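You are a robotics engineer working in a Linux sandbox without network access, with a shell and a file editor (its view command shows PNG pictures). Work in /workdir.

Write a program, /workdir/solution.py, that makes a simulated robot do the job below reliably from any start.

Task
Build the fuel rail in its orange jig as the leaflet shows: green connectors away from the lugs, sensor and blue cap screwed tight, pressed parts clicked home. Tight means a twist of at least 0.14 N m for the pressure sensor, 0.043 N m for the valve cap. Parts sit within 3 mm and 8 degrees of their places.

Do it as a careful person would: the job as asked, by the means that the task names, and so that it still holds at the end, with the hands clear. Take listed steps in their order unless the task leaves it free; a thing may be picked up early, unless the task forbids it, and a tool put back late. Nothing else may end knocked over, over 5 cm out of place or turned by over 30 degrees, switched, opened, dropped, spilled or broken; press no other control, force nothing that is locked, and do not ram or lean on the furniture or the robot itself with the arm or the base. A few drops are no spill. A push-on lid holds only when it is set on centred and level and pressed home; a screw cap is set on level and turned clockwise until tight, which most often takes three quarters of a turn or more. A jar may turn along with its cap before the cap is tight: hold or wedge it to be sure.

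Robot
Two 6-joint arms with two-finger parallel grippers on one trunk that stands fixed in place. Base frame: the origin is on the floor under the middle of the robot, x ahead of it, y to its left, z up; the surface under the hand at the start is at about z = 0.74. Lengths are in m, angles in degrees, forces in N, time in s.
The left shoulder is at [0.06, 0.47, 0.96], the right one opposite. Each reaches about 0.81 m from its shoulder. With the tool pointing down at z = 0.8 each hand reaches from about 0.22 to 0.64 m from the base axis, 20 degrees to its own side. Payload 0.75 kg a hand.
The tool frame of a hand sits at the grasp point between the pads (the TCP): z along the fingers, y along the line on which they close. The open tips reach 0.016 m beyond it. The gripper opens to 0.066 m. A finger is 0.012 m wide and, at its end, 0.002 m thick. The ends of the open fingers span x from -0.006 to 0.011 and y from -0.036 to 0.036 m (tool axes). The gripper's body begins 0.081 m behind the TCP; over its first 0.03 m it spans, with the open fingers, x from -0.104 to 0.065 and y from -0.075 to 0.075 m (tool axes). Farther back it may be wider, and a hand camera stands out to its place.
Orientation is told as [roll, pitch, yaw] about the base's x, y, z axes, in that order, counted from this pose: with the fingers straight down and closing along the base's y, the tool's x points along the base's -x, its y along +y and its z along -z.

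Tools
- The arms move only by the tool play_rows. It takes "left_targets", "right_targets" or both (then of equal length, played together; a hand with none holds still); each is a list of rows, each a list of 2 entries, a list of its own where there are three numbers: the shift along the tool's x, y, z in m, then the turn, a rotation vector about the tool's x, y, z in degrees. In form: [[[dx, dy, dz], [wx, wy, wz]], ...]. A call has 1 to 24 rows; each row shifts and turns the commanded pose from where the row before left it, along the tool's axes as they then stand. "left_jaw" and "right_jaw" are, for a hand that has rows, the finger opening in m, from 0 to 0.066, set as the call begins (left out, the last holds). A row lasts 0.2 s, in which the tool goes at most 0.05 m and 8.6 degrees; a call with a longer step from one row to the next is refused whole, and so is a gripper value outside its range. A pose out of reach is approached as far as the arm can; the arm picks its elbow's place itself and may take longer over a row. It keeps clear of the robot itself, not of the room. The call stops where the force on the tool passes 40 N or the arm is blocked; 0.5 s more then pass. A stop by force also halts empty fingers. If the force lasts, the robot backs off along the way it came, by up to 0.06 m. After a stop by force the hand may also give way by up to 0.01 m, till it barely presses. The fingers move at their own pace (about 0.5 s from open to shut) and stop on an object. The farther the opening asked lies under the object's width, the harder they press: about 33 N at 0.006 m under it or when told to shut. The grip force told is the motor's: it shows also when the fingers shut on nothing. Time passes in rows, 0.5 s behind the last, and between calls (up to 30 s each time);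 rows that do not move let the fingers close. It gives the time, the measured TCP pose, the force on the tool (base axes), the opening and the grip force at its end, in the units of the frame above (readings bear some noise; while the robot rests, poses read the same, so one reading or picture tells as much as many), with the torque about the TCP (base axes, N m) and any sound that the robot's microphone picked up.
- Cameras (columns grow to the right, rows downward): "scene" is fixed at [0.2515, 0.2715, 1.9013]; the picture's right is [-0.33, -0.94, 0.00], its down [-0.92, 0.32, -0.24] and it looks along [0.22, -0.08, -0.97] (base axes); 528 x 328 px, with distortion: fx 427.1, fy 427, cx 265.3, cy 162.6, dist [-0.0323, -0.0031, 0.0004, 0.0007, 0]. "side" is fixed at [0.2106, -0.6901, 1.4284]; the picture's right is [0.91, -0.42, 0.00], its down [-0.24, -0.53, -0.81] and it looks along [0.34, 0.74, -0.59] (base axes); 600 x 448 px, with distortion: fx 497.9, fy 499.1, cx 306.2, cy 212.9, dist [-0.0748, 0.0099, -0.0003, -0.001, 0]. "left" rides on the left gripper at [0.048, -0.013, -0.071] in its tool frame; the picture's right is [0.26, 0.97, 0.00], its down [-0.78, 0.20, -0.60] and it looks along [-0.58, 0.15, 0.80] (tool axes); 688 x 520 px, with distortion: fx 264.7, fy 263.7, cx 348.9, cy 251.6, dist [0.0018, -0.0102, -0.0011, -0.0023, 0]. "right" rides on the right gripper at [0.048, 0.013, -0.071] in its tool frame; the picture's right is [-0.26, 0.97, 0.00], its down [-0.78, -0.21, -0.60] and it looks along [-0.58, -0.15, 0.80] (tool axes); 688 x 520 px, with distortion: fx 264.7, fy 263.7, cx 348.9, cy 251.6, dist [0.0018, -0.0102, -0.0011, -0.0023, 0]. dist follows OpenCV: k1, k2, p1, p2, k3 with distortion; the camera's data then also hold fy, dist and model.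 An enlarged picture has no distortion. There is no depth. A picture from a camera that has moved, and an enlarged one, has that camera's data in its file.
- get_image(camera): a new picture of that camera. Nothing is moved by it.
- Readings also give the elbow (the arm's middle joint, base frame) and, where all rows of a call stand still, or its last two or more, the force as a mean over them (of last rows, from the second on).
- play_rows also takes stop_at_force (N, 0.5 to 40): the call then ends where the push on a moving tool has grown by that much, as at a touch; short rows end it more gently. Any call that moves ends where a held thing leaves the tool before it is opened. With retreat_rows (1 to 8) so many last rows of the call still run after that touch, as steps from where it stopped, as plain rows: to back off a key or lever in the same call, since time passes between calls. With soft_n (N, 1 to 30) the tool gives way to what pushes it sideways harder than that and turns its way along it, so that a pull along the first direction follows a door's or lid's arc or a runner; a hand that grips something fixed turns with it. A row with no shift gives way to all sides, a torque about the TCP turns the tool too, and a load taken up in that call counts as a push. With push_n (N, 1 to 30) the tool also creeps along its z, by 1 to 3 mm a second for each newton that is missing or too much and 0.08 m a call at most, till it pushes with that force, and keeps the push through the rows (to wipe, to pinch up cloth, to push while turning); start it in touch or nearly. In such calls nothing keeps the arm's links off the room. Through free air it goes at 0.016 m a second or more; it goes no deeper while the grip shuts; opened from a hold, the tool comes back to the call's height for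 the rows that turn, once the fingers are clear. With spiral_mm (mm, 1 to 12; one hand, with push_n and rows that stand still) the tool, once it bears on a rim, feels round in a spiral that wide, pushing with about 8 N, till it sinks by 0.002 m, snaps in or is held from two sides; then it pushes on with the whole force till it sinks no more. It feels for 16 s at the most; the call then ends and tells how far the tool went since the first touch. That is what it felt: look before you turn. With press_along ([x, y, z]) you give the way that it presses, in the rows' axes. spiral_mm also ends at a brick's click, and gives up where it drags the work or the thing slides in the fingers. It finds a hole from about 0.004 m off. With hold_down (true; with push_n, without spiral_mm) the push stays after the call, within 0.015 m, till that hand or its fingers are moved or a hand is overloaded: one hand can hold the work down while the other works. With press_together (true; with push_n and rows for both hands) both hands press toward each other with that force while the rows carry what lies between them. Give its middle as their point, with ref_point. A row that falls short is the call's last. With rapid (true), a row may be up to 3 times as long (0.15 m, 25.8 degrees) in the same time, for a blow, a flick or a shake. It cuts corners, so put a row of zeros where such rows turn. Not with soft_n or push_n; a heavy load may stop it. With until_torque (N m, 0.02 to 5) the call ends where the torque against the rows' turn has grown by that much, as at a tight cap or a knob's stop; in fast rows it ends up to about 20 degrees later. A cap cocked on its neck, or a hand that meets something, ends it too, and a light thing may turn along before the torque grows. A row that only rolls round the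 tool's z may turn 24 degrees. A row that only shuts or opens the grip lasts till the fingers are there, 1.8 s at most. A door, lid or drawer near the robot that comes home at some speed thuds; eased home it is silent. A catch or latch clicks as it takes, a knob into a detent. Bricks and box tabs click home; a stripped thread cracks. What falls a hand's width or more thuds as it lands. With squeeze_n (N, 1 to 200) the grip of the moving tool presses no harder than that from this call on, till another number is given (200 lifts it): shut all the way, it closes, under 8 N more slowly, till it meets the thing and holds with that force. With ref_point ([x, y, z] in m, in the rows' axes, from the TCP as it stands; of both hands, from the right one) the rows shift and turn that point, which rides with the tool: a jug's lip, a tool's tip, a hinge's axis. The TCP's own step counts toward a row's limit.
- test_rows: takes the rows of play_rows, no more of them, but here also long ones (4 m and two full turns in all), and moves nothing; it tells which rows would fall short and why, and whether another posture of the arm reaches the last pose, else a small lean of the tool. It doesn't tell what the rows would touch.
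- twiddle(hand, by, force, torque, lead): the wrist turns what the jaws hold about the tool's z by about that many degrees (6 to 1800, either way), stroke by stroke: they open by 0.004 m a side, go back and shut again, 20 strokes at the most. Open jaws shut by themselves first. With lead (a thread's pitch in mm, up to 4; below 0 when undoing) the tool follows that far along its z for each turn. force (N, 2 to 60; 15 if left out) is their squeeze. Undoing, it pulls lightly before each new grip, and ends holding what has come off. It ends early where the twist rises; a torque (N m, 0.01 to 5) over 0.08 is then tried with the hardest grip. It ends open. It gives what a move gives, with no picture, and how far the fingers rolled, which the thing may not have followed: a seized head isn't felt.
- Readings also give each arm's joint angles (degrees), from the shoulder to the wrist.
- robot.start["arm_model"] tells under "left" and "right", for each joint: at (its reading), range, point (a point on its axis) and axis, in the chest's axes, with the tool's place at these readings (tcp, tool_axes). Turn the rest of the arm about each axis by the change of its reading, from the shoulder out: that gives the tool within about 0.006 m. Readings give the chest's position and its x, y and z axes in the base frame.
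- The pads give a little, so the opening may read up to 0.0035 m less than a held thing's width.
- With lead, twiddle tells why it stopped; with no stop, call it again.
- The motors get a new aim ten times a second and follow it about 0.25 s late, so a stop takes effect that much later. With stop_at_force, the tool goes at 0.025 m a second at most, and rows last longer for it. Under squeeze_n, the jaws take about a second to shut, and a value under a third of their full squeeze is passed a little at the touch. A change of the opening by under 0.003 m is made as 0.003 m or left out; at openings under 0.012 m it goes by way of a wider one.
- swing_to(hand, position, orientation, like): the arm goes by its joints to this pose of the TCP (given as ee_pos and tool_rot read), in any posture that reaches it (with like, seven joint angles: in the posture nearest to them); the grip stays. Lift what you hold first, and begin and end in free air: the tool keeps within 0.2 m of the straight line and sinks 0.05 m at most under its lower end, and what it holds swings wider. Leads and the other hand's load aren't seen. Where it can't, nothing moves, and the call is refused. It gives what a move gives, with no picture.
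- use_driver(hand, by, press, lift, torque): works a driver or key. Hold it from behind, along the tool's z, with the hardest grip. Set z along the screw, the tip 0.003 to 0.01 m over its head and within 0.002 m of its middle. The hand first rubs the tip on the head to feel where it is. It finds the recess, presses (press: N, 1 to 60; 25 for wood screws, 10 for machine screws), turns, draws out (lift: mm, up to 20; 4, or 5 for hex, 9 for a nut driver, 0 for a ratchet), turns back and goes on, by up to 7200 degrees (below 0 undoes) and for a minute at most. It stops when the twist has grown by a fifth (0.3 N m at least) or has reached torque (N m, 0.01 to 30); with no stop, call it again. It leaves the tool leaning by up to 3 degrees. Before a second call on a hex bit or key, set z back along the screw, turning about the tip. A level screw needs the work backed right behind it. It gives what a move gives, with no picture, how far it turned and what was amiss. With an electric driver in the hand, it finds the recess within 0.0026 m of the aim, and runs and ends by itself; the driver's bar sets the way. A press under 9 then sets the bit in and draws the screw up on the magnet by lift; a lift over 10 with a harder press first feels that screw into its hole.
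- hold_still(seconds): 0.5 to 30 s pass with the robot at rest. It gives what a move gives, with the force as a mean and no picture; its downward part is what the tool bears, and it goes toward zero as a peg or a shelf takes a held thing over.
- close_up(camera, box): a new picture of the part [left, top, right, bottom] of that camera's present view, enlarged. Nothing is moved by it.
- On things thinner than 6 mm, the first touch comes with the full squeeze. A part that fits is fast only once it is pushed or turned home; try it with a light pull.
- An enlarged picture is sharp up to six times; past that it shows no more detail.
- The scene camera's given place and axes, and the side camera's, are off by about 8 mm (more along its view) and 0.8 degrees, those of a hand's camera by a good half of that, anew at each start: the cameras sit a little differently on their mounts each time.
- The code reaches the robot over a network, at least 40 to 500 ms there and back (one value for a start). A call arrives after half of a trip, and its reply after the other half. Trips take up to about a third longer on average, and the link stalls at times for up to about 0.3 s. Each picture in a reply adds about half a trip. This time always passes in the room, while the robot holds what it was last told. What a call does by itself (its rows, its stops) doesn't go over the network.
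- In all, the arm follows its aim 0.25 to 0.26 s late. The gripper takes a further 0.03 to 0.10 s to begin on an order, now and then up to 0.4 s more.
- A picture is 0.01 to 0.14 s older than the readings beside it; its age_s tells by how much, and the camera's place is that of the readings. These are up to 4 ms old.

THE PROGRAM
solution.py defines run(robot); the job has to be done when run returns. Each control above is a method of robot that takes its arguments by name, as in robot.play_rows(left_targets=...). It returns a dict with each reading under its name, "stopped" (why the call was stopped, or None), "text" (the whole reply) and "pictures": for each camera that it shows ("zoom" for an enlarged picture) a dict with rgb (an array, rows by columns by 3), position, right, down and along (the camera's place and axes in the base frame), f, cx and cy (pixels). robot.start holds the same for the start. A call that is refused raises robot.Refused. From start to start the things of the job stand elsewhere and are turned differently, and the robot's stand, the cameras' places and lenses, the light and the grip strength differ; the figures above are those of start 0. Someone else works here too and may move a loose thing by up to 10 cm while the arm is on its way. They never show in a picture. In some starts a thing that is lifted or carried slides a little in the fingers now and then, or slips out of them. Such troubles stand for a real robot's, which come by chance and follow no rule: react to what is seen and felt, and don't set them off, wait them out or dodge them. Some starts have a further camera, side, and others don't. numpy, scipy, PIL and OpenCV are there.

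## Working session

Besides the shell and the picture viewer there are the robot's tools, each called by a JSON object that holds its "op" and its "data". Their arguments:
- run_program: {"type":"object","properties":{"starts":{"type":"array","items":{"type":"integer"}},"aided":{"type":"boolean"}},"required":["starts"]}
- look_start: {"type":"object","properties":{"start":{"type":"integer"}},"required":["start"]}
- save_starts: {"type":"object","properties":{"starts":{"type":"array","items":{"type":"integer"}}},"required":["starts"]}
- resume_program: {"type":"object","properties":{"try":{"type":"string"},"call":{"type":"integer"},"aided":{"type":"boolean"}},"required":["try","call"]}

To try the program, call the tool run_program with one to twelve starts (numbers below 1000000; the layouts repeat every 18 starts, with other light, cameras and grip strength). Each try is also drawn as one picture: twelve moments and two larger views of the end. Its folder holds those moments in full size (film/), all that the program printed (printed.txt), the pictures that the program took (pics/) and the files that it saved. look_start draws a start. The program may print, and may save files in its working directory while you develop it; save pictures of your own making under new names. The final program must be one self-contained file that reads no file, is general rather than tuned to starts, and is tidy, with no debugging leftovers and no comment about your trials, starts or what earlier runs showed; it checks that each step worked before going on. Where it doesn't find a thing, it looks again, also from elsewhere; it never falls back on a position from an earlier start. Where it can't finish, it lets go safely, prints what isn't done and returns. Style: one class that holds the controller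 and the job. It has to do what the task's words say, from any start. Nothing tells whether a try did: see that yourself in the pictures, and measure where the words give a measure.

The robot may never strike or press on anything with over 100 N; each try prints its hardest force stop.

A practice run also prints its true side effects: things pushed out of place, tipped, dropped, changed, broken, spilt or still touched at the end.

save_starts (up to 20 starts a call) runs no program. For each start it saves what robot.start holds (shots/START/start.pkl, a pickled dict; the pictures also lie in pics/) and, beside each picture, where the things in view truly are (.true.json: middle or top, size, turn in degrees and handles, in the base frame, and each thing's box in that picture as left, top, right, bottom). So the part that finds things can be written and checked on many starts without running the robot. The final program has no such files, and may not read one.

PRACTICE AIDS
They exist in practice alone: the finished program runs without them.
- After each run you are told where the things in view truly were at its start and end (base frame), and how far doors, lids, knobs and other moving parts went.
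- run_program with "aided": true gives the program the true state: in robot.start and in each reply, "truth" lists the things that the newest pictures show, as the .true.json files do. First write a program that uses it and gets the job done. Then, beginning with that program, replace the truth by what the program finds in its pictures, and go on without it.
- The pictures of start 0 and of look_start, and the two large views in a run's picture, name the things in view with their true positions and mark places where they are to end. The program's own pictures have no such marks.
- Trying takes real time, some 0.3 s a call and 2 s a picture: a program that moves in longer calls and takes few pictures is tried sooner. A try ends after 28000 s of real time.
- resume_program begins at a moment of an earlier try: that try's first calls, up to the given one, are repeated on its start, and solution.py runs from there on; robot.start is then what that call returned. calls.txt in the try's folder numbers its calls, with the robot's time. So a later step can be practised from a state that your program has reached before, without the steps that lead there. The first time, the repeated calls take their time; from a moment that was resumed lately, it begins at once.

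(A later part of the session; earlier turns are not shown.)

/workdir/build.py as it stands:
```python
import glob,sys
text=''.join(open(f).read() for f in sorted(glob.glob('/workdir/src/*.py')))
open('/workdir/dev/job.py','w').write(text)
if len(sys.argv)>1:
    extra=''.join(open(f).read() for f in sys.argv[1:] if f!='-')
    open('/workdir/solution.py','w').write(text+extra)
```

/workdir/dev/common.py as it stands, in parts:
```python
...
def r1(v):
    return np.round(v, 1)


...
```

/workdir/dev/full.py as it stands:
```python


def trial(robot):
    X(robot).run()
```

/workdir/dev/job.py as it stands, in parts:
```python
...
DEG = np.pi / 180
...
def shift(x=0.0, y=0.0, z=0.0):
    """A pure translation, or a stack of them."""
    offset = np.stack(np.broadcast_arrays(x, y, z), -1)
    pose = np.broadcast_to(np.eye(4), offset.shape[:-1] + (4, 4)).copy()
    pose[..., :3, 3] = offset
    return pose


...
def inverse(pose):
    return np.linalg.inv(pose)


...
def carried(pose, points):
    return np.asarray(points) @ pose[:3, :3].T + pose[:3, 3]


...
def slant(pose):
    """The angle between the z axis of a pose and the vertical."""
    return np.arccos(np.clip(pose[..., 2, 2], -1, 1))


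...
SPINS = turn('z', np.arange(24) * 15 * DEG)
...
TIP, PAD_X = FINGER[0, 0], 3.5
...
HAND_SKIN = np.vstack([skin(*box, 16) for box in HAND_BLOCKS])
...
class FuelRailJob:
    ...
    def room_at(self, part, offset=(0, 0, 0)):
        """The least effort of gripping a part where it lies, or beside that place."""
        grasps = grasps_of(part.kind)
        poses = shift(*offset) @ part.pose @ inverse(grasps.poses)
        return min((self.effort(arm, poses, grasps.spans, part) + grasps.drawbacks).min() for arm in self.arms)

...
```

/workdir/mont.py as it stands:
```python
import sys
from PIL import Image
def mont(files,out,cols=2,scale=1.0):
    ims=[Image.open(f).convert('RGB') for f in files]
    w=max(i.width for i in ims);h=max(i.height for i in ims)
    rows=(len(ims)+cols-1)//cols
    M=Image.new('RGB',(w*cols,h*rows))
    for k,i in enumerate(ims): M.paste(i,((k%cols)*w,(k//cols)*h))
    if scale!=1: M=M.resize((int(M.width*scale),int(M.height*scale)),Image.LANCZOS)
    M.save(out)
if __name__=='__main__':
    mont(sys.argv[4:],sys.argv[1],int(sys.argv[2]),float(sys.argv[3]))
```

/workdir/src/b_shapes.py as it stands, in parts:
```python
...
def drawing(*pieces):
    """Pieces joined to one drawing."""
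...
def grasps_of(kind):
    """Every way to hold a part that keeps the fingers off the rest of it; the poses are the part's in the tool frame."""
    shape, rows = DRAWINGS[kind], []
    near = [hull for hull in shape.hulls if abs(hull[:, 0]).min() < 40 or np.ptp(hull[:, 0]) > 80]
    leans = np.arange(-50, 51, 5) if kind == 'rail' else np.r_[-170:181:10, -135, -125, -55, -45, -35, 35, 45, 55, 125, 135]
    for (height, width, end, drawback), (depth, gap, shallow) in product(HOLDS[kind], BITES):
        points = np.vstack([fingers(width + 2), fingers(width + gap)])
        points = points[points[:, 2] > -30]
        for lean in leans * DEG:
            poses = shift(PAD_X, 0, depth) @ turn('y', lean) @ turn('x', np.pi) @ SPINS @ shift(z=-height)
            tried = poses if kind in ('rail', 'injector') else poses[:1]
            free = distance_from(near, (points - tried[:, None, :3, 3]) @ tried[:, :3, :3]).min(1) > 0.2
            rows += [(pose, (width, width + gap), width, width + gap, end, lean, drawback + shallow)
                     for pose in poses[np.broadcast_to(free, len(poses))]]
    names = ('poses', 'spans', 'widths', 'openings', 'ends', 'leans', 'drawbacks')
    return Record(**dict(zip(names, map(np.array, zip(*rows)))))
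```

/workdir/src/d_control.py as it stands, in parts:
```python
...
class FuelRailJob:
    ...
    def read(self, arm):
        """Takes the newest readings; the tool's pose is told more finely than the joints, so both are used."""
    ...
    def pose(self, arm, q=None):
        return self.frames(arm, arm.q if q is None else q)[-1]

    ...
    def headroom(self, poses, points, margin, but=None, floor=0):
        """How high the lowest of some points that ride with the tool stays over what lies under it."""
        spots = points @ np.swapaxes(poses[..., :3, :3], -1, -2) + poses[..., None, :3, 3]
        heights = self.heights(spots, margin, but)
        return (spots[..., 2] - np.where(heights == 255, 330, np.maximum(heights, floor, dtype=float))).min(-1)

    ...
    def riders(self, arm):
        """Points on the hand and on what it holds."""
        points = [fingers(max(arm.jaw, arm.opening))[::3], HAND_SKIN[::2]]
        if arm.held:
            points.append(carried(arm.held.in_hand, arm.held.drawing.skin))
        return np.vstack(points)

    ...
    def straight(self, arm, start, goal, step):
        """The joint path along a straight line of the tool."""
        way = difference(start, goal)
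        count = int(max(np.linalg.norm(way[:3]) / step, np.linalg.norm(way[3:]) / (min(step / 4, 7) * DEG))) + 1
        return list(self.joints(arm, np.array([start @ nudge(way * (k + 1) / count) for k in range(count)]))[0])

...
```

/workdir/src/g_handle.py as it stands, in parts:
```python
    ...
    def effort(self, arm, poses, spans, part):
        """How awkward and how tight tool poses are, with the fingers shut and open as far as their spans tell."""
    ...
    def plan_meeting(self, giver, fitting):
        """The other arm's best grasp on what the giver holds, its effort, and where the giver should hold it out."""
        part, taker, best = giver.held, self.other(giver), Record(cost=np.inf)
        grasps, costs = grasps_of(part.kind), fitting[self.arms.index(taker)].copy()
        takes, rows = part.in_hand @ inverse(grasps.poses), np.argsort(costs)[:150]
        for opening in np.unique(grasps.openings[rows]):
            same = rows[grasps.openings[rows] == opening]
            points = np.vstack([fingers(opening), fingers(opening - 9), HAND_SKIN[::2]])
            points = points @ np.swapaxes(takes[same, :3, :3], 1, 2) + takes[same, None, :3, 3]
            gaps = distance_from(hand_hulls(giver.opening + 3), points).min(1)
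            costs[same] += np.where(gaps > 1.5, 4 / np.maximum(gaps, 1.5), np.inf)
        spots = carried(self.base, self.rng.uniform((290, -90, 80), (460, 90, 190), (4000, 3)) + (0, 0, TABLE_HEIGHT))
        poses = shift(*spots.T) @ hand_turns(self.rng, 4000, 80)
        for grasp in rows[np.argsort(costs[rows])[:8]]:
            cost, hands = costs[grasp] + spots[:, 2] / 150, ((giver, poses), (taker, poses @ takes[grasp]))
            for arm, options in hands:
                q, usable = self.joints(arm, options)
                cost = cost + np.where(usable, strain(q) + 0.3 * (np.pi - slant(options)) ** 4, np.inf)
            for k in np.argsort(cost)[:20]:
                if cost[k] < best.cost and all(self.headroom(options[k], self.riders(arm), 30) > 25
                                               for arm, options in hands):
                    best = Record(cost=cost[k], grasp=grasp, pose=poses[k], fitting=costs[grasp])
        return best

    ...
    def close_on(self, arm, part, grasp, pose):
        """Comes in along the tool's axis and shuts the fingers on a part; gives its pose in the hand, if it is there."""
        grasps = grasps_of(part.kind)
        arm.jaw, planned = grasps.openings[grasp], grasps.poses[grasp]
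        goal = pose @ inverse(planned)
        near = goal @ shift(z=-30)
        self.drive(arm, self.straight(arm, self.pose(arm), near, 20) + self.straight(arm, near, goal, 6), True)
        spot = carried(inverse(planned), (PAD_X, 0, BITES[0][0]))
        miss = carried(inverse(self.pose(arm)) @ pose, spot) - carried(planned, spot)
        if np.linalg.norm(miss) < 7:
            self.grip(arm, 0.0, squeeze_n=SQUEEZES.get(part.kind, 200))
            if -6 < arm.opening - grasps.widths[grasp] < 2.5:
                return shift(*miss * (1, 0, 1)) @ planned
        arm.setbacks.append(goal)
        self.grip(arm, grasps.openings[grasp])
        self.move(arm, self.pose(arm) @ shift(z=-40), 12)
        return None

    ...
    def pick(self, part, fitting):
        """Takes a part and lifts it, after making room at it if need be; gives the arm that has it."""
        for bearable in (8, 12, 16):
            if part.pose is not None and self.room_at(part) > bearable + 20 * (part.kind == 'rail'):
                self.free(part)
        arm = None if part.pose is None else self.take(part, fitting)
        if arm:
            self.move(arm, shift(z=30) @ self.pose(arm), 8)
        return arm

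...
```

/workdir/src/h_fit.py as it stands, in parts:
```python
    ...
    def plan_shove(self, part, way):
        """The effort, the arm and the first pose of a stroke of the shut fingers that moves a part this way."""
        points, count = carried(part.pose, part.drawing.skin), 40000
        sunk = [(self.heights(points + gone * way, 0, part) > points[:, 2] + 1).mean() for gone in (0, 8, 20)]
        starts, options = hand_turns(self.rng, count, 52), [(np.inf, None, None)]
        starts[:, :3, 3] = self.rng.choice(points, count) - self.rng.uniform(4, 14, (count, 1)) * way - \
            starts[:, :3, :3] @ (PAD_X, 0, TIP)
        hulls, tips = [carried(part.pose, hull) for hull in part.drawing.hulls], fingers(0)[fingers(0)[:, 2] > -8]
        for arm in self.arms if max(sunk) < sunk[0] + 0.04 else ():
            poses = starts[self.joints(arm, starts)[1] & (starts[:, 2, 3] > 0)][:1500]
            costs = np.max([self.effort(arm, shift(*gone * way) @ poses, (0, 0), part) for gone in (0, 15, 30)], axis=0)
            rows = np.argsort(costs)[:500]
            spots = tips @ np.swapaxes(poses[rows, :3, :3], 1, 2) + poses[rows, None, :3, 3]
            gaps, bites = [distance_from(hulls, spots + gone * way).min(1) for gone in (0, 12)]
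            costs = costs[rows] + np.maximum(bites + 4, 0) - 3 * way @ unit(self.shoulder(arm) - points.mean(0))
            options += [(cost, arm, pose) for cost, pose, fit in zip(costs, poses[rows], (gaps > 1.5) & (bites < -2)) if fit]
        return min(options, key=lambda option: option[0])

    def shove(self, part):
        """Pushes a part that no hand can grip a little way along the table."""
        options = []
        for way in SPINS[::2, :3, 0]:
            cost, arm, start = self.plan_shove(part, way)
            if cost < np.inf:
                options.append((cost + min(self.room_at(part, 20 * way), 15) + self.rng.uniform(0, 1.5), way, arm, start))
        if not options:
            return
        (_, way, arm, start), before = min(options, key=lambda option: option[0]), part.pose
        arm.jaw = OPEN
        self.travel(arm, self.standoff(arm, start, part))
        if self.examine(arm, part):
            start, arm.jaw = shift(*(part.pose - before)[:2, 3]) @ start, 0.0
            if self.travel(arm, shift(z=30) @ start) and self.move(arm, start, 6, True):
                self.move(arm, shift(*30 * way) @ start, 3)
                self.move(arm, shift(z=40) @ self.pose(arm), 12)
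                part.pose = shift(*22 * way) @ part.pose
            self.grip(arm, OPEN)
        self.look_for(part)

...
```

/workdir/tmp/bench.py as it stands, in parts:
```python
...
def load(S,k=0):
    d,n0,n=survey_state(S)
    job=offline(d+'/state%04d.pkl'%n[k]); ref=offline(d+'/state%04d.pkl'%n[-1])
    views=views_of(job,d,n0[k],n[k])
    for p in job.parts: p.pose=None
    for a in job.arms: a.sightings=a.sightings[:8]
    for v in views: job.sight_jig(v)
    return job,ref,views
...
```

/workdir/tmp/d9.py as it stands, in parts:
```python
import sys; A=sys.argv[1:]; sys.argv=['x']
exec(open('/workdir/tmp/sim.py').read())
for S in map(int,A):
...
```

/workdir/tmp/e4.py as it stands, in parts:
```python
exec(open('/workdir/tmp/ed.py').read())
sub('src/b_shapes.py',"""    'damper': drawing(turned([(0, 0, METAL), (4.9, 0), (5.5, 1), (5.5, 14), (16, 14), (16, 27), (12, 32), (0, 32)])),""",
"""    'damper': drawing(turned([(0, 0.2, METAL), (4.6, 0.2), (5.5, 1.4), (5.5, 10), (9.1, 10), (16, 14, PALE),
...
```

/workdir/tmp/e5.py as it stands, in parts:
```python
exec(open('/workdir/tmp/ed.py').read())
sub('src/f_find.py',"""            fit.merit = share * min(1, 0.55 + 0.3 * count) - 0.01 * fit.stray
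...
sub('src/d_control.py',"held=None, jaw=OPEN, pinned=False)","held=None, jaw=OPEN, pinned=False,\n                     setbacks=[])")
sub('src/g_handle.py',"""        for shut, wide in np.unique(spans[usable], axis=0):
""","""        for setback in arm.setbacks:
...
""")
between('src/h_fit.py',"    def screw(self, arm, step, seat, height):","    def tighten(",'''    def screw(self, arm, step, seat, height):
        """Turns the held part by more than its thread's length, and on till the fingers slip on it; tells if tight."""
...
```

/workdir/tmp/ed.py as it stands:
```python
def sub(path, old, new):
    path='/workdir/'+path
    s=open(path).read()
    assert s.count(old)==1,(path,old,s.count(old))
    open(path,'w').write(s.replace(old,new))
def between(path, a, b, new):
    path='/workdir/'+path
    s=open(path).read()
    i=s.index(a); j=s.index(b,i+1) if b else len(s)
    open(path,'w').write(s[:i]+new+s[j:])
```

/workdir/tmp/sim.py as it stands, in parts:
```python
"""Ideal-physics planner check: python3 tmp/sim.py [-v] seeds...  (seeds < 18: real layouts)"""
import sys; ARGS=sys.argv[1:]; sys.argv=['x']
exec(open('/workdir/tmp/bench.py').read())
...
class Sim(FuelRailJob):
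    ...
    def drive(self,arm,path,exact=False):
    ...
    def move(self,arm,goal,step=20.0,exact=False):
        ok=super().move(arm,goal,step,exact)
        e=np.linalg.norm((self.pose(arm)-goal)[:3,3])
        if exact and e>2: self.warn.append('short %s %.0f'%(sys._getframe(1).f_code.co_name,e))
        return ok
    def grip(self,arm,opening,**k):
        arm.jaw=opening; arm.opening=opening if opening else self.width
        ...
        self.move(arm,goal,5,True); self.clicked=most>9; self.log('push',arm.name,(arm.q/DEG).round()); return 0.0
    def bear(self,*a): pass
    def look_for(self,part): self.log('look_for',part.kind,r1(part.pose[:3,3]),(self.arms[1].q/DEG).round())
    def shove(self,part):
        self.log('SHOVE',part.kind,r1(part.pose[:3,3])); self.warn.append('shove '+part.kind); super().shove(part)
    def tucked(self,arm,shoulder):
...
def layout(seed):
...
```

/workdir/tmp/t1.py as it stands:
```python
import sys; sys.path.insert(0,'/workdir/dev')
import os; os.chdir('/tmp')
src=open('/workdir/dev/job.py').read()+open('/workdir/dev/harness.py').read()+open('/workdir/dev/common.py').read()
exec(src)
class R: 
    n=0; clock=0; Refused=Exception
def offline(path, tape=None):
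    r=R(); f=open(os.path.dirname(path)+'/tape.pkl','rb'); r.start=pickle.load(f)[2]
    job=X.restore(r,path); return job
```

```bash
cd /workdir; cat > tmp/s9.py <<'E'
exec(open('/workdir/tmp/t1.py').read())
job=offline('/workdir/runs/043_start9/state0504.pkl')
f=open('/workdir/runs/045_start9/drives.pkl','rb')
arm=job.arms[1] if job.arms[1].name=='right' else job.arms[0]
while True:
    try: side,w,ok,exact,q0,path,bias,q,n=pickle.load(f)
    except EOFError: break
    if side!=arm.side or n>545: continue
    tip=lambda q: r1(carried(job.pose(arm,q),(PAD_X,0,TIP)))
    print(n,ok,exact,'from',tip(q0),'aim',tip(path[-1]),'got',tip(q),'z',r1(job.pose(arm,q)[:3,2]),(q/DEG).round())
E
python3 tmp/s9.py; python3 mont.py /tmp/m.png 2 0.8 runs/045_start9/f05*.jpg
```

```text
506 True False from [ 702.4 -247.1  254.6] aim [294.7 168.6  52.1] got [295.4 167.3  51.5] z [-0.2  0.6 -0.8] [ 24.  52.  64.  -2.  27. -20.]
508 True False from [295.4 167.3  51.5] aim [282.5 197.6  43.3] got [283.  196.7  44.2] z [-0.3  0.6 -0.8] [ 24.  61.  48.  -0.  34. -21.]
510 True True from [283.  196.7  44.2] aim [282.5 197.6  13.3] got [281.8 197.9  13.3] z [-0.3  0.6 -0.8] [ 24.  65.  47.  -0.  31. -21.]
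511 True False from [281.8 197.9  13.3] aim [312.5 197.6  13.3] got [311.7 198.3  12.9] z [-0.2  0.6 -0.8] [ 21.  62.  54.   3.  27. -26.]
512 True False from [311.7 198.3  12.9] aim [311.7 198.3  52.9] got [310.7 198.4  51.7] z [-0.3  0.6 -0.8] [ 21.  57.  54.   3.  31. -26.]
514 True False from [310.7 198.6  52. ] aim [367.2 116.9 212. ] got [367.9 118.9 211.2] z [ 0.   0.5 -0.9] [ 24.  32.  67. -16.  56. -51.]
517 True False from [367.9 118.9 211.2] aim [317.6  96.1 216.5] got [317.4  94.4 214.5] z [-0.1  0.4 -0.9] [ 27.  35.  59.  -5.  65. -40.]
520 True False from [317.4  94.4 214.5] aim [301.5 191.4  50.1] got [304.4 190.7  49.5] z [-0.3  0.6 -0.7] [ 21.  55.  60.  15.  25. -43.]
522 True False from [304.4 190.7  49.5] aim [284.6 220.1  43.6] got [283.7 217.9  44.4] z [-0.3  0.6 -0.7] [ 22.  65.  42.  11.  33. -37.]
524 True True from [283.7 217.9  44.4] aim [284.6 220.   13.6] got [285.2 221.   16. ] z [-0.3  0.6 -0.7] [ 21.  69.  40.  11.  30. -38.]
525 True False from [285.2 221.   16. ] aim [310.6 205.   13.6] got [307.3 206.5  17.6] z [-0.3  0.6 -0.7] [ 20.  62.  54.  18.  23. -46.]
526 True False from [307.3 206.5  17.6] aim [307.3 206.5  57.6] got [307.3 206.4  56.7] z [-0.3  0.6 -0.7] [ 20.  57.  55.  15.  27. -42.]
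528 True False from [307.3 206.4  56.7] aim [417.1 117.1 219.8] got [417.1 116.5 219.9] z [-0.   0.4 -0.9] [ 17.  33.  60.  -4.  68. -32.]
531 True False from [417.1 116.5 219.9] aim [337.  121.9 216.4] got [336.8 122.5 216.7] z [ 0.1  0.5 -0.9] [ 28.  39.  52. -17.  69. -40.]
534 True False from [336.8 122.5 216.7] aim [313.4 175.1  49.4] got [313.4 172.7  48.8] z [-0.1  0.5 -0.8] [ 24.  55.  57.  -8.  37. -51.]
537 True False from [313.4 172.7  48.8] aim [351.3 179.   47.3] got [351.6 178.5  47.3] z [-0.5  0.3 -0.8] [11. 58. 54. 38. 47. 87.]
540 True True from [351.6 178.5  47.3] aim [323. 198.   8.] got [323.3 198.7  11.2] z [-0.2  0.5 -0.8] [ 20.  62.  52.   3.  32. 115.]
543 False False from [323.3 198.6  11.3] aim [323.3 198.6  41.3] got [323.7 197.5  29.2] z [-0.2  0.5 -0.8] [ 20.  60.  53.   3.  34. 115.]
545 True False from [323.7 197.5  29.1] aim [332.7 176.4  61.9] got [332.5 176.   62.1] z [-0.2  0.5 -0.8] [ 20.  51.  64.   3.  31. 115.]
```

View /tmp/m.png

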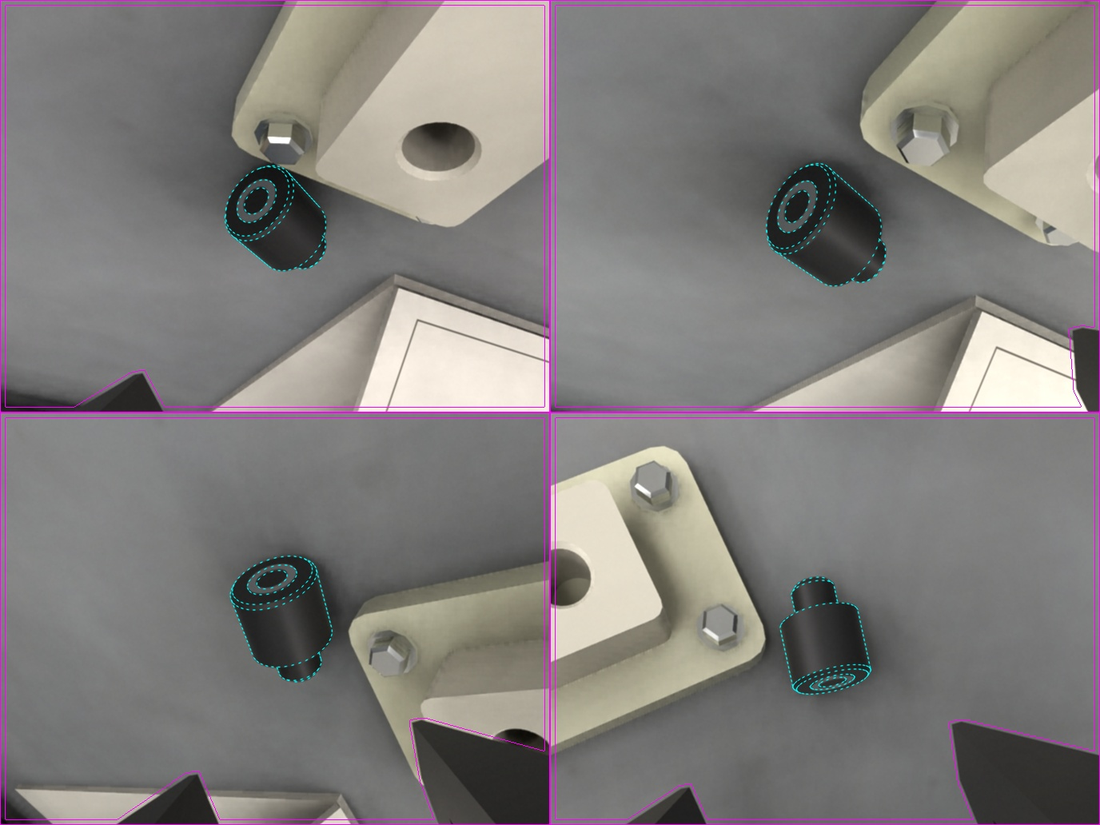

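```bash
cd /workdir; cat > tmp/rooms.py <<'E'
import sys; sys.argv=['x']
src=open('/workdir/tmp/sim.py').read().replace('ARGS=sys.argv[1:]','ARGS=[]')
exec(src)
for S in range(18):
    job=layout(S)
    out=[]
    for p in job.parts:
        if p.pose is not None:
            r=job.room_at(p)
            if r>3.5: out.append('%s %s t%.0f %.1f'%(p.kind,p.pose[:2,3].round(),slant(p.pose)/DEG,r))
    print(S,' | '.join(out),flush=True)
E
python3 build.py >/dev/null; time python3 tmp/rooms.py
```

```text
0 rail [ 22. 133.] t1 9.7
1 rail [-0. 92.] t0 3.6 | injector [-258.  128.] t91 3.6
2 
3 bush [109. 103.] t91 inf
4 injector [-288.  181.] t96 4.3 | ring [-311.  226.] t0 inf
5 rail [-45. 142.] t0 4.8 | injector [-274.  221.] t86 3.8 | ring [62. 68.] t0 12.9
6 ring [  47. -132.] t0 8.1 | nozzle cap [-220.  195.] t0 4.3
7 
8 rail [  0. 120.] t0 4.5 | ring [-337.  316.] t0 3.9 | bush [133. -15.] t91 4.0
9 rail [ 28. 110.] t0 6.3 | bush [287. 209.] t91 inf
10 rail [-27. 161.] t0 5.3 | nozzle cap [-248.  118.] t0 4.9
11 rail [ 25. 133.] t0 6.7
12 rail [-58. 136.] t0 6.4
13 ring [-343.    8.] t0 inf
14 injector [-106.   50.] t90 inf
15 injector [-10.  71.] t91 6.5 | ring [-408.  238.] t0 inf
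16 injector [-347.  234.] t92 inf
17 ring [-265.  230.] t0 5.4 | ring [-200.  175.] t0 5.4
real	0m43.513s
user	0m41.876s
sys	0m1.368s
```

```bash
cd /workdir; cp -r src src_bak4; cat > tmp/e6.py <<'E'
exec(open('/workdir/tmp/ed.py').read())
sub('b_shapes.py',"""(width, width + gap), width, width + gap, end, lean, drawback + shallow)""","""(width, width + gap), width, width + gap, depth, end, lean, drawback + shallow)""")
sub('b_shapes.py',"""'widths', 'openings', 'ends'""","""'widths', 'openings', 'depths', 'ends'""")
between('g_handle.py',"""        arm.jaw, planned = grasps.openings[grasp], grasps.poses[grasp]
""","""            self.grip(arm, 0.0, squeeze_n""","""        arm.jaw, planned, depth = grasps.openings[grasp], grasps.poses[grasp], grasps.depths[grasp]
        goal, spot = pose @ inverse(planned), np.array([PAD_X, 0, depth])
        near = goal @ shift(z=-30)
        self.drive(arm, self.straight(arm, self.pose(arm), near, 20) + self.straight(arm, near, goal, 6), True)
        miss = carried(inverse(self.pose(arm)) @ goal, spot) - spot
        if (TIP - depth) / 2 < miss[2] < 7:
            self.move(arm, goal @ shift(z=miss[2]), 6, True)
            miss = carried(inverse(self.pose(arm)) @ goal, spot) - spot
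        if np.linalg.norm(miss) < 7 and depth + miss[2] < TIP:
""")
sub('g_handle.py',"""for bearable in (8, 12, 16):""","""for bearable in (6.5, 6.5, 6.5, 8, 12, 16):""")
sub('h_fit.py',"""            costs = np.max([self.effort(arm, shift(*gone * way) @ poses, (0, 0), part) for gone in (0, 15, 30)], axis=0)
""","""            costs = np.max([self.effort(arm, shift(*gone * way) @ poses, (0, 0), part) for gone in (0, 15, 30)], axis=0)
            off_middle = np.cross((poses @ shift(PAD_X, 0, TIP))[:, :3, 3] - carried(part.pose, part.drawing.middle), way)
            costs += np.linalg.norm(off_middle, axis=1) / 2.5
""")
between('h_fit.py',"""        options = []
        for way in SPINS[::2, :3, 0]:""","""        if not options:""","""        options, room = [], self.room_at(part)
        for way in SPINS[::2, :3, 0]:
            rooms = np.array([self.room_at(part, gone * way) for gone in (20, 45)])
            cost, arm, start = self.plan_shove(part, way) if rooms.min() <= room - 0.5 else (np.inf, None, None)
            if cost < np.inf:
                options.append((cost + np.minimum(rooms, 15) @ (0.7, 0.5) + self.rng.uniform(0, 1.5), way, arm, start))
""")
E
cat tmp/ed.py; python3 tmp/e6.py; python3 build.py; sed -i 's/    def bear(self,\*a): pass/    def bear(self,*a): pass\n    def covered(self,*a): return 0.0/' tmp/sim.py; grep -n "def close_on" -A24 src/g_handle.py
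```

```text
def sub(path, old, new):
    path='/workdir/'+path
    s=open(path).read()
    assert s.count(old)==1,(path,old,s.count(old))
    open(path,'w').write(s.replace(old,new))
def between(path, a, b, new):
    path='/workdir/'+path
    s=open(path).read()
    i=s.index(a); j=s.index(b,i+1) if b else len(s)
    open(path,'w').write(s[:i]+new+s[j:])
136:    def close_on(self, arm, part, grasp, pose):
137-        """Comes in along the tool's axis and shuts the fingers on a part; gives its pose in the hand, if it is there."""
138-        grasps = grasps_of(part.kind)
139-        arm.jaw, planned = grasps.openings[grasp], grasps.poses[grasp]
140-        goal = pose @ inverse(planned)
141-        near = goal @ shift(z=-30)
142-        self.drive(arm, self.straight(arm, self.pose(arm), near, 20) + self.straight(arm, near, goal, 6), True)
143-        spot = carried(inverse(planned), (PAD_X, 0, BITES[0][0]))
144-        miss = carried(inverse(self.pose(arm)) @ pose, spot) - carried(planned, spot)
145-        if np.linalg.norm(miss) < 7:
146-            self.grip(arm, 0.0, squeeze_n=SQUEEZES.get(part.kind, 200))
147-            if -6 < arm.opening - grasps.widths[grasp] < 2.5:
148-                return shift(*miss * (1, 0, 1)) @ planned
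149-        arm.setbacks.append(goal)
150-        self.grip(arm, grasps.openings[grasp])
151-        self.move(arm, self.pose(arm) @ shift(z=-40), 12)
152-        return None
153-
154-    def let_go(self, arm, back=40):
155-        """Opens the fingers and draws them back along their axis."""
156-        part, arm.held, arm.pinned = arm.held, None, False
157-        self.grip(arm, max(grasps_of(part.kind).openings[part.grasp], arm.jaw))
158-        self.move(arm, self.pose(arm) @ shift(z=-back), 12)
159-
160-    def take(self, part, fitting):Traceback (most recent call last):
  File "/workdir/tmp/e6.py", line 2, in <module>
    sub('b_shapes.py',"""(width, width + gap), width, width + gap, end, lean, drawback + shallow)""","""(width, width + gap), width, width + gap, depth, end, lean, drawback + shallow)""")
    ~~~^^^^^^^^^^^^^^^^^^^^^^^^^^^^^^^^^^^^^^^^^^^^^^^^^^^^^^^^^^^^^^^^^^^^^^^^^^^^^^^^^^^^^^^^^^^^^^^^^^^^^^^^^^^^^^^^^^^^^^^^^^^^^^^^^^^^^^^^^^^^^^^^^^^^^^^^^^^^^^^^^^^^^^^^^^^^^^^^^^^^
  File "<string>", line 3, in sub
FileNotFoundError: [Errno 2] No such file or directory: '/workdir/b_shapes.py'
```

```bash
cd /workdir; sed -i "s/^sub('/sub('src\//; s/^between('/between('src\//" tmp/e6.py; python3 tmp/e6.py; python3 build.py; python3 tmp/sim.py 4 9 16 > /tmp/simA.txt 2>&1 & cd /workdir; sleep 3; python3 tmp/sim.py 13 15 17 > /tmp/simB.txt 2>&1; wait; cat /tmp/simA.txt /tmp/simB.txt
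```

```text
4 OK 142s grips 34 rail 1 asides 0 ["hand hits move -18 ['close injector right [-68.8 -90.6 127.1] w 15.6 end 0 lean 0']"] 
9 OK 102s grips 35 rail 1 asides 2 ['shove bush', "hand hits move -21 ['close injector left [  11.8 -167.3  143. ] w 15.6 end 0 lean 0']"] 
16 OK 186s grips 38 rail 1 asides 2 ['shove injector', 'shove injector', 'shove injector', 'shove injector'] 
13 OK 174s grips 37 rail 2 asides 0 [] 
15 OK 104s grips 32 rail 1 asides 1 ['shove injector'] 
17 OK 143s grips 37 rail 1 asides 0 [] 
```

```bash
cd /workdir; cat > tmp/e7.py <<'E'
exec(open('/workdir/tmp/ed.py').read())
sub('src/g_handle.py',"""                if cost[k] < best.cost and all(self.headroom(options[k], self.riders(arm), 30) > 25
                                               for arm, options in hands):""","""                if cost[k] < best.cost and all(self.headroom(options[k], self.riders(arm), 30) > 25 and
                                               self.headroom(options[k] @ shift(z=-130), HAND_SKIN, 5) > 0
                                               for arm, options in hands):""")
E
python3 tmp/e7.py; python3 build.py; sed -i "s/self.log('SHOVE',part.kind,r1(part.pose\[:3,3\]))/self.log('SHOVE',part.kind,r1(part.pose[:3,3]),'room %.1f'%self.room_at(part))/" tmp/sim.py; python3 tmp/sim.py -v 16 > /tmp/simA.txt 2>&1 & cd /workdir; sleep 2; python3 tmp/sim.py 4 > /tmp/simB.txt 2>&1; wait; grep -n -B2 -A3 "SHOVE" /tmp/simA.txt | head -70; tail -1 /tmp/simA.txt; cat /tmp/simB.txt; grep -n "SHOVE\|shoved\|ASIDE" runs/043_start16/log.txt
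```

```text
54-    close ring left [-399.1  213.9    0.2] w 21 end 0 lean 35
55-    put True [ -81.9 -133.6   -0.2]
56:    SHOVE injector [-347.3  234.     9.9] room 12.2
57:    SHOVE injector [-347.3  234.     9.9] room 12.2
58:    SHOVE injector [-347.3  234.     9.9] room 12.2
59:    SHOVE injector [-347.3  234.     9.9] room 12.2
60-    close injector left [-347.3  234.     9.9] w 16.7 end 1 lean -100
61-    close injector right [-217.3 -122.3  120.7] w 15.6 end 0 lean 0
62-    push right [ 17.  22. 102.   4.  55.  46.]
16 OK 190s grips 38 rail 1 asides 2 ['shove injector', 'shove injector', 'shove injector', 'shove injector'] 
4 OK 131s grips 34 rail 1 asides 0 [] 
8:#110 t=173 cpu=52 SET ASIDE injector
```

```bash
cd /workdir; python3 build.py dev/harness.py dev/common.py dev/full.py; free -m
```

```text
               total        used        free      shared  buff/cache   available
Mem:            3984         324        3566          13         334        3660
Swap:              0           0           0
```

{"op": "run_program", "data": {"starts": [19,21,22,24,25,26,29,31]}}

```text
start 19: the program ran to its end; ended at 592 s after 312 calls; force stops 0; side effects: none; picture: runs/047_start19/film.png
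truly, at the start (base frame, m): fuel rail middle [0.61, -0.099, 0.769], turned -85.0 degrees; cushion ring middle [0.706, 0.337, 0.745], turned 21.0 degrees; nozzle cap middle [0.316, 0.298, 0.749], turned 48.0 degrees; cushion ring middle [0.346, 0.007, 0.745], turned -109.0 degrees; nozzle cap middle [0.442, 0.09, 0.749], turned 139.0 degrees; cushion ring middle [0.473, 0.275, 0.745], turned -174.0 degrees; nozzle cap middle [0.379, 0.223, 0.749], turned -84.0 degrees; cushion ring middle [0.601, 0.365, 0.745], turned -126.0 degrees; nozzle cap middle [0.578, 0.132, 0.749], turned 121.0 degrees; fuel injector middle [0.669, 0.139, 0.748], turned 49.0 degrees; fuel injector middle [0.652, 0.227, 0.751], turned 93.0 degrees; fuel injector middle [0.463, 0.396, 0.748], turned 53.0 degrees; fuel injector middle [0.615, 0.357, 0.756], turned -25.0 degrees; pressure sensor middle [0.456, -0.051, 0.755], turned 135.0 degrees; pulse damper middle [0.386, -0.077, 0.756], turned 119.0 degrees; mounting bush middle [0.468, -0.105, 0.757], turned -45.0 degrees
truly, at the end (base frame, m): fuel rail middle [0.431, -0.233, 0.782], turned -168.0 degrees; cushion ring middle [0.706, 0.337, 0.745], turned 21.0 degrees; nozzle cap middle [0.316, 0.298, 0.749], turned 48.0 degrees; cushion ring middle [0.346, 0.007, 0.745], turned -109.0 degrees; nozzle cap middle [0.442, 0.09, 0.749], turned 139.0 degrees; cushion ring middle [0.473, 0.275, 0.745], turned -174.0 degrees; nozzle cap middle [0.379, 0.223, 0.749], turned -84.0 degrees; cushion ring middle [0.601, 0.365, 0.745], turned -126.0 degrees; nozzle cap middle [0.578, 0.132, 0.749], turned 121.0 degrees; fuel injector middle [0.669, 0.139, 0.748], turned 49.0 degrees; fuel injector middle [0.652, 0.227, 0.751], turned 93.0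 degrees; fuel injector middle [0.463, 0.396, 0.748], turned 53.0 degrees; fuel injector middle [0.615, 0.357, 0.756], turned -25.0 degrees; pressure sensor middle [0.456, -0.051, 0.755], turned 135.0 degrees; pulse damper middle [0.386, -0.077, 0.756], turned 119.0 degrees; mounting bush middle [0.468, -0.105, 0.757], turned -45.0 degrees
Not done: rail, inlet cap, damper, valve cap, sensor, bush, bush, injector, injector, injector, injector, ring, ring, ring, ring, nozzle cap, nozzle cap, nozzle cap, nozzle cap.

start 21: the program ran to its end; ended at 1942 s after 988 calls; force stops 0; side effects: none; picture: runs/047_start21/film.png
truly, at the start (base frame, m): fuel rail middle [0.6, -0.098, 0.769], turned -94.0 degrees; cushion ring middle [0.288, 0.003, 0.745], turned -7.0 degrees; nozzle cap middle [0.495, 0.335, 0.749], turned 33.0 degrees; cushion ring middle [0.606, 0.287, 0.745], turned 96.0 degrees; nozzle cap middle [0.672, 0.248, 0.749], turned -31.0 degrees; cushion ring middle [0.339, 0.253, 0.745], turned 99.0 degrees; nozzle cap middle [0.273, 0.2, 0.749], turned 138.0 degrees; cushion ring middle [0.515, 0.184, 0.745], turned 116.0 degrees; nozzle cap middle [0.428, 0.228, 0.749], turned 83.0 degrees; fuel injector middle [0.648, 0.18, 0.752], turned 78.0 degrees; fuel injector middle [0.437, -0.097, 0.756], turned -75.0 degrees; fuel injector middle [0.433, 0.084, 0.751], turned 7.0 degrees; fuel injector middle [0.719, 0.275, 0.748], turned 103.0 degrees; pressure sensor middle [0.513, -0.614, 0.752], turned 62.0 degrees; pulse damper middle [0.358, -0.392, 0.756], turned -143.0 degrees; mounting bush middle [0.553, -0.268, 0.749], turned 152.0 degrees
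truly, at the end (base frame, m): fuel rail middle [0.468, -0.15, 0.795], turned -90.0 degrees; cushion ring middle [0.455, -0.011, 0.847], turned -27.0 degrees; nozzle cap middle [0.455, -0.011, 0.861], turned -55.0 degrees; cushion ring middle [0.454, -0.29, 0.847], turned 14.0 degrees; nozzle cap middle [0.455, -0.29, 0.861], turned -92.0 degrees; cushion ring middle [0.454, -0.104, 0.847], turned 42.0 degrees; nozzle cap middle [0.455, -0.104, 0.861], turned 149.0 degrees; cushion ring middle [0.455, -0.197, 0.847], turned 60.0 degrees; nozzle cap middle [0.455, -0.197, 0.861], turned 23.0 degrees; fuel injector middle [0.445, -0.104, 0.826], turned -90.0 degrees; fuel injector middle [0.445, -0.011, 0.826], turned -90.0 degrees; fuel injector middle [0.445, -0.197, 0.826], turned -90.0 degrees; fuel injector middle [0.445, -0.29, 0.826], turned -90.0 degrees; pressure sensor middle [0.455, -0.15, 0.808], turned 0.0 degrees; pulse damper middle [0.455, -0.243, 0.801], turned -144.0 degrees; mounting bush middle [0.481, -0.243, 0.779], turned -101.0 degrees
The fuel rail is built.

start 22: the program ran to its end; ended at 1798 s after 907 calls; force stops 0; side effects: none; picture: runs/047_start22/film.png
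truly, at the start (base frame, m): fuel rail middle [0.588, -0.15, 0.769], turned -90.0 degrees; cushion ring middle [0.614, 0.252, 0.745], turned -27.0 degrees; nozzle cap middle [0.392, 0.042, 0.749], turned -83.0 degrees; cushion ring middle [0.442, 0.302, 0.745], turned -33.0 degrees; nozzle cap middle [0.53, 0.056, 0.749], turned -133.0 degrees; cushion ring middle [0.534, -0.204, 0.745], turned 10.0 degrees; nozzle cap middle [0.341, -0.085, 0.749], turned 35.0 degrees; cushion ring middle [0.68, 0.161, 0.745], turned 154.0 degrees; nozzle cap middle [0.278, 0.077, 0.749], turned 150.0 degrees; fuel injector middle [0.442, 0.06, 0.759], turned 87.0 degrees; fuel injector middle [0.689, 0.31, 0.748], turned -67.0 degrees; fuel injector middle [0.511, 0.279, 0.748], turned 56.0 degrees; fuel injector middle [0.675, 0.135, 0.748], turned 25.0 degrees; pressure sensor middle [0.491, -0.322, 0.76], turned -10.0 degrees; pulse damper middle [0.66, -0.423, 0.756], turned 160.0 degrees; mounting bush middle [0.448, -0.55, 0.749], turned 71.0 degrees
truly, at the end (base frame, m): fuel rail middle [0.468, -0.15, 0.795], turned -90.0 degrees; cushion ring middle [0.455, -0.197, 0.847], turned -63.0 degrees; nozzle cap middle [0.455, -0.197, 0.861], turned -68.0 degrees; cushion ring middle [0.455, -0.104, 0.847], turned -136.0 degrees; nozzle cap middle [0.454, -0.29, 0.861], turned -163.0 degrees; cushion ring middle [0.455, -0.01, 0.847], turned -73.0 degrees; nozzle cap middle [0.455, -0.011, 0.861], turned 19.0 degrees; cushion ring middle [0.455, -0.29, 0.847], turned 102.0 degrees; nozzle cap middle [0.455, -0.104, 0.861], turned 150.0 degrees; fuel injector middle [0.445, -0.104, 0.826], turned -90.0 degrees; fuel injector middle [0.445, -0.29, 0.826], turned -90.0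 degrees; fuel injector middle [0.445, -0.011, 0.826], turned -89.0 degrees; fuel injector middle [0.445, -0.197, 0.826], turned -90.0 degrees; pressure sensor middle [0.455, -0.15, 0.808], turned 80.0 degrees; pulse damper middle [0.455, -0.243, 0.801], turned -170.0 degrees; mounting bush middle [0.481, -0.057, 0.779], turned 148.0 degrees
The fuel rail is built.

start 24: the program ran to its end; ended at 1919 s after 928 calls; force stops 0; side effects: none; picture: runs/047_start24/film.png
truly, at the start (base frame, m): fuel rail middle [0.595, -0.223, 0.769], turned -93.0 degrees; cushion ring middle [0.323, -0.197, 0.745], turned -93.0 degrees; nozzle cap middle [0.65, 0.071, 0.749], turned -86.0 degrees; cushion ring middle [0.329, 0.163, 0.745], turned -36.0 degrees; nozzle cap middle [0.699, 0.193, 0.749], turned -117.0 degrees; cushion ring middle [0.272, 0.307, 0.745], turned 96.0 degrees; nozzle cap middle [0.523, 0.081, 0.749], turned -4.0 degrees; cushion ring middle [0.296, -0.072, 0.745], turned -48.0 degrees; nozzle cap middle [0.397, 0.198, 0.749], turned 85.0 degrees; fuel injector middle [0.485, -0.099, 0.756], turned 85.0 degrees; fuel injector middle [0.334, -0.207, 0.748], turned -167.0 degrees; fuel injector middle [0.425, 0.35, 0.748], turned 74.0 degrees; fuel injector middle [0.565, 0.345, 0.748], turned 162.0 degrees; pressure sensor middle [0.462, -0.496, 0.752], turned 61.0 degrees; pulse damper middle [0.402, -0.389, 0.756], turned 166.0 degrees; mounting bush middle [0.527, -0.481, 0.749], turned -128.0 degrees
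truly, at the end (base frame, m): fuel rail middle [0.468, -0.15, 0.795], turned -90.0 degrees; cushion ring middle [0.455, -0.104, 0.847], turned -108.0 degrees; nozzle cap middle [0.454, -0.29, 0.861], turned -132.0 degrees; cushion ring middle [0.454, -0.197, 0.847], turned -65.0 degrees; nozzle cap middle [0.455, -0.197, 0.861], turned 139.0 degrees; cushion ring middle [0.455, -0.289, 0.847], turned 61.0 degrees; nozzle cap middle [0.454, -0.011, 0.861], turned -4.0 degrees; cushion ring middle [0.454, -0.011, 0.847], turned -59.0 degrees; nozzle cap middle [0.454, -0.104, 0.861], turned 41.0 degrees; fuel injector middle [0.445, -0.104, 0.826], turned -90.0 degrees; fuel injector middle [0.445, -0.29, 0.826], turned -89.0 degrees; fuel injector middle [0.445, -0.197, 0.826], turned -90.0 degrees; fuel injector middle [0.445, -0.011, 0.826], turned -90.0 degrees; pressure sensor middle [0.455, -0.15, 0.808], turned -146.0 degrees; pulse damper middle [0.455, -0.243, 0.801], turned 165.0 degrees; mounting bush middle [0.481, -0.057, 0.779], turned 100.0 degrees
The fuel rail is built.

start 25: the program ran to its end; ended at 1866 s after 955 calls; force stops 0; side effects: none; picture: runs/047_start25/film.png
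truly, at the start (base frame, m): fuel rail middle [0.578, -0.081, 0.769], turned -88.0 degrees; cushion ring middle [0.283, 0.048, 0.745], turned -125.0 degrees; nozzle cap middle [0.562, 0.355, 0.749], turned 1.0 degrees; cushion ring middle [0.355, 0.14, 0.745], turned -27.0 degrees; nozzle cap middle [0.563, 0.415, 0.749], turned -169.0 degrees; cushion ring middle [0.4, 0.173, 0.745], turned 180.0 degrees; nozzle cap middle [0.741, 0.311, 0.749], turned 37.0 degrees; cushion ring middle [0.334, 0.258, 0.745], turned 73.0 degrees; nozzle cap middle [0.444, 0.185, 0.749], turned -90.0 degrees; fuel injector middle [0.443, 0.333, 0.748], turned -84.0 degrees; fuel injector middle [0.55, 0.32, 0.748], turned 59.0 degrees; fuel injector middle [0.672, 0.263, 0.748], turned 42.0 degrees; fuel injector middle [0.657, 0.347, 0.748], turned -45.0 degrees; pressure sensor middle [0.481, -0.501, 0.752], turned 38.0 degrees; pulse damper middle [0.376, -0.143, 0.756], turned 40.0 degrees; mounting bush middle [0.689, -0.294, 0.749], turned 151.0 degrees
truly, at the end (base frame, m): fuel rail middle [0.468, -0.05, 0.795], turned -90.0 degrees; cushion ring middle [0.455, -0.003, 0.847], turned -167.0 degrees; nozzle cap middle [0.455, -0.003, 0.861], turned -44.0 degrees; cushion ring middle [0.455, -0.19, 0.847], turned -30.0 degrees; nozzle cap middle [0.455, 0.089, 0.861], turned 116.0 degrees; cushion ring middle [0.454, -0.097, 0.847], turned 153.0 degrees; nozzle cap middle [0.454, -0.19, 0.861], turned -68.0 degrees; cushion ring middle [0.454, 0.09, 0.847], turned 117.0 degrees; nozzle cap middle [0.455, -0.096, 0.861], turned -156.0 degrees; fuel injector middle [0.445, -0.004, 0.826], turned -90.0 degrees; fuel injector middle [0.445, 0.089, 0.826], turned -90.0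 degrees; fuel injector middle [0.445, -0.19, 0.826], turned -90.0 degrees; fuel injector middle [0.445, -0.097, 0.826], turned -90.0 degrees; pressure sensor middle [0.455, -0.05, 0.808], turned 74.0 degrees; pulse damper middle [0.455, -0.143, 0.801], turned 170.0 degrees; mounting bush middle [0.481, -0.143, 0.779], turned -35.0 degrees
The fuel rail is built.

start 26: the program ran to its end; ended at 675 s after 340 calls; force stops 0; side effects: none; picture: runs/047_start26/film.png
truly, at the start (base frame, m): fuel rail middle [0.588, 0.05, 0.769], turned -90.0 degrees; cushion ring middle [0.35, 0.344, 0.745], turned -51.0 degrees; nozzle cap middle [0.551, 0.533, 0.749], turned -102.0 degrees; cushion ring middle [0.348, 0.504, 0.745], turned -22.0 degrees; nozzle cap middle [0.531, 0.123, 0.749], turned 22.0 degrees; cushion ring middle [0.77, 0.387, 0.745], turned 81.0 degrees; nozzle cap middle [0.571, 0.389, 0.749], turned -117.0 degrees; cushion ring middle [0.71, 0.283, 0.745], turned -121.0 degrees; nozzle cap middle [0.671, 0.36, 0.749], turned 66.0 degrees; fuel injector middle [0.355, 0.25, 0.748], turned 154.0 degrees; fuel injector middle [0.515, 0.0, 0.756], turned 2.0 degrees; fuel injector middle [0.354, 0.443, 0.748], turned 3.0 degrees; fuel injector middle [0.625, 0.263, 0.748], turned -13.0 degrees; pressure sensor middle [0.329, -0.043, 0.752], turned 166.0 degrees; pulse damper middle [0.359, -0.168, 0.756], turned -88.0 degrees; mounting bush middle [0.448, -0.076, 0.757], turned -134.0 degrees
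truly, at the end (base frame, m): fuel rail middle [0.57, 0.434, 0.765], turned -27.0 degrees; cushion ring middle [0.35, 0.344, 0.745], turned -51.0 degrees; nozzle cap middle [0.499, 0.544, 0.747], turned -39.0 degrees; cushion ring middle [0.348, 0.504, 0.745], turned -22.0 degrees; nozzle cap middle [0.531, 0.123, 0.749], turned 22.0 degrees; cushion ring middle [0.772, 0.386, 0.745], turned 80.0 degrees; nozzle cap middle [0.571, 0.389, 0.749], turned -117.0 degrees; cushion ring middle [0.71, 0.283, 0.745], turned -121.0 degrees; nozzle cap middle [0.671, 0.36, 0.749], turned 66.0 degrees; fuel injector middle [0.355, 0.25, 0.748], turned 154.0 degrees; fuel injector middle [0.511, 0.604, 0.748], turned -5.0 degrees; fuel injector middle [0.354, 0.443, 0.748], turned 3.0 degrees; fuel injector middle [0.625, 0.263, 0.748], turned -13.0 degrees; pressure sensor middle [0.329, -0.043, 0.752], turned 166.0 degrees; pulse damper middle [0.359, -0.168, 0.756], turned -88.0 degrees; mounting bush middle [0.29, 0.001, 0.749], turned -27.0 degrees
Not done: rail, inlet cap, damper, valve cap, sensor, bush, bush, injector, injector, injector, injector, ring, ring, ring, ring, nozzle cap, nozzle cap, nozzle cap, nozzle cap.

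start 29: the program ran to its end; ended at 337 s after 127 calls; force stops 0; side effects: rail tube is still touched; picture: runs/047_start29/film.png
truly, at the start (base frame, m): fuel rail middle [0.602, 0.027, 0.769], turned -84.0 degrees; cushion ring middle [0.596, 0.443, 0.745], turned -53.0 degrees; nozzle cap middle [0.482, 0.544, 0.749], turned -52.0 degrees; cushion ring middle [0.683, 0.382, 0.745], turned 48.0 degrees; nozzle cap middle [0.602, 0.292, 0.749], turned -56.0 degrees; cushion ring middle [0.35, 0.167, 0.745], turned 157.0 degrees; nozzle cap middle [0.259, 0.295, 0.749], turned -12.0 degrees; cushion ring middle [0.667, 0.46, 0.745], turned 8.0 degrees; nozzle cap middle [0.359, 0.396, 0.749], turned 179.0 degrees; fuel injector middle [0.495, 0.248, 0.756], turned 0.0 degrees; fuel injector middle [0.329, 0.287, 0.748], turned 119.0 degrees; fuel injector middle [0.446, 0.402, 0.748], turned 94.0 degrees; fuel injector middle [0.711, 0.377, 0.754], turned -10.0 degrees; pressure sensor middle [0.441, -0.191, 0.752], turned 38.0 degrees; pulse damper middle [0.633, -0.272, 0.756], turned -61.0 degrees; mounting bush middle [0.52, -0.189, 0.749], turned -1.0 degrees
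truly, at the end (base frame, m): fuel rail middle [0.228, 0.61, 0.987], turned -77.0 degrees; cushion ring middle [0.596, 0.443, 0.745], turned -53.0 degrees; nozzle cap middle [0.482, 0.544, 0.749], turned -52.0 degrees; cushion ring middle [0.683, 0.382, 0.745], turned 48.0 degrees; nozzle cap middle [0.602, 0.292, 0.749], turned -56.0 degrees; cushion ring middle [0.35, 0.167, 0.745], turned 157.0 degrees; nozzle cap middle [0.259, 0.295, 0.749], turned -12.0 degrees; cushion ring middle [0.667, 0.461, 0.745], turned 7.0 degrees; nozzle cap middle [0.359, 0.396, 0.749], turned 179.0 degrees; fuel injector middle [0.495, 0.248, 0.756], turned 0.0 degrees; fuel injector middle [0.329, 0.287, 0.748], turned 119.0 degrees; fuel injector middle [0.446, 0.402, 0.748], turned 94.0 degrees; fuel injector middle [0.711, 0.377, 0.754], turned -10.0 degrees; pressure sensor middle [0.441, -0.191, 0.752], turned 38.0 degrees; pulse damper middle [0.633, -0.272, 0.756], turned -61.0 degrees; mounting bush middle [0.52, -0.189, 0.749], turned -1.0 degrees
Not done: rail, inlet cap, damper, valve cap, sensor, bush, bush, injector, injector, injector, injector, ring, ring, ring, ring, nozzle cap, nozzle cap, nozzle cap, nozzle cap.

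start 31: the program ran to its end; ended at 1991 s after 1004 calls; force stops 0; side effects: none; picture: runs/047_start31/film.png
truly, at the start (base frame, m): fuel rail middle [0.581, -0.111, 0.769], turned 80.0 degrees; cushion ring middle [0.556, 0.353, 0.745], turned 108.0 degrees; nozzle cap middle [0.329, 0.05, 0.749], turned 34.0 degrees; cushion ring middle [0.462, 0.193, 0.745], turned -94.0 degrees; nozzle cap middle [0.603, 0.271, 0.749], turned 86.0 degrees; cushion ring middle [0.356, 0.194, 0.745], turned -29.0 degrees; nozzle cap middle [0.53, 0.179, 0.749], turned 140.0 degrees; cushion ring middle [0.479, 0.256, 0.745], turned 130.0 degrees; nozzle cap middle [0.635, 0.182, 0.749], turned -46.0 degrees; fuel injector middle [0.39, -0.031, 0.75], turned -154.0 degrees; fuel injector middle [0.464, 0.196, 0.758], turned 94.0 degrees; fuel injector middle [0.31, 0.233, 0.748], turned 33.0 degrees; fuel injector middle [0.383, 0.334, 0.748], turned 115.0 degrees; pressure sensor middle [0.559, -0.557, 0.752], turned 66.0 degrees; pulse damper middle [0.494, -0.591, 0.756], turned 129.0 degrees; mounting bush middle [0.451, -0.479, 0.749], turned 2.0 degrees
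truly, at the end (base frame, m): fuel rail middle [0.468, -0.151, 0.795], turned -90.0 degrees; cushion ring middle [0.455, -0.011, 0.847], turned 92.0 degrees; nozzle cap middle [0.455, -0.011, 0.861], turned 33.0 degrees; cushion ring middle [0.455, -0.104, 0.847], turned -138.0 degrees; nozzle cap middle [0.454, -0.197, 0.861], turned -3.0 degrees; cushion ring middle [0.455, -0.197, 0.847], turned -61.0 degrees; nozzle cap middle [0.454, -0.104, 0.861], turned 125.0 degrees; cushion ring middle [0.454, -0.29, 0.847], turned 91.0 degrees; nozzle cap middle [0.455, -0.29, 0.861], turned -137.0 degrees; fuel injector middle [0.445, -0.29, 0.826], turned -89.0 degrees; fuel injector middle [0.445, -0.011, 0.826], turned -91.0 degrees; fuel injector middle [0.445, -0.197, 0.826], turned -90.0 degrees; fuel injector middle [0.445, -0.104, 0.826], turned -90.0 degrees; pressure sensor middle [0.455, -0.151, 0.808], turned -60.0 degrees; pulse damper middle [0.455, -0.244, 0.801], turned 144.0 degrees; mounting bush middle [0.481, -0.244, 0.779], turned -166.0 degrees
The fuel rail is built.
```

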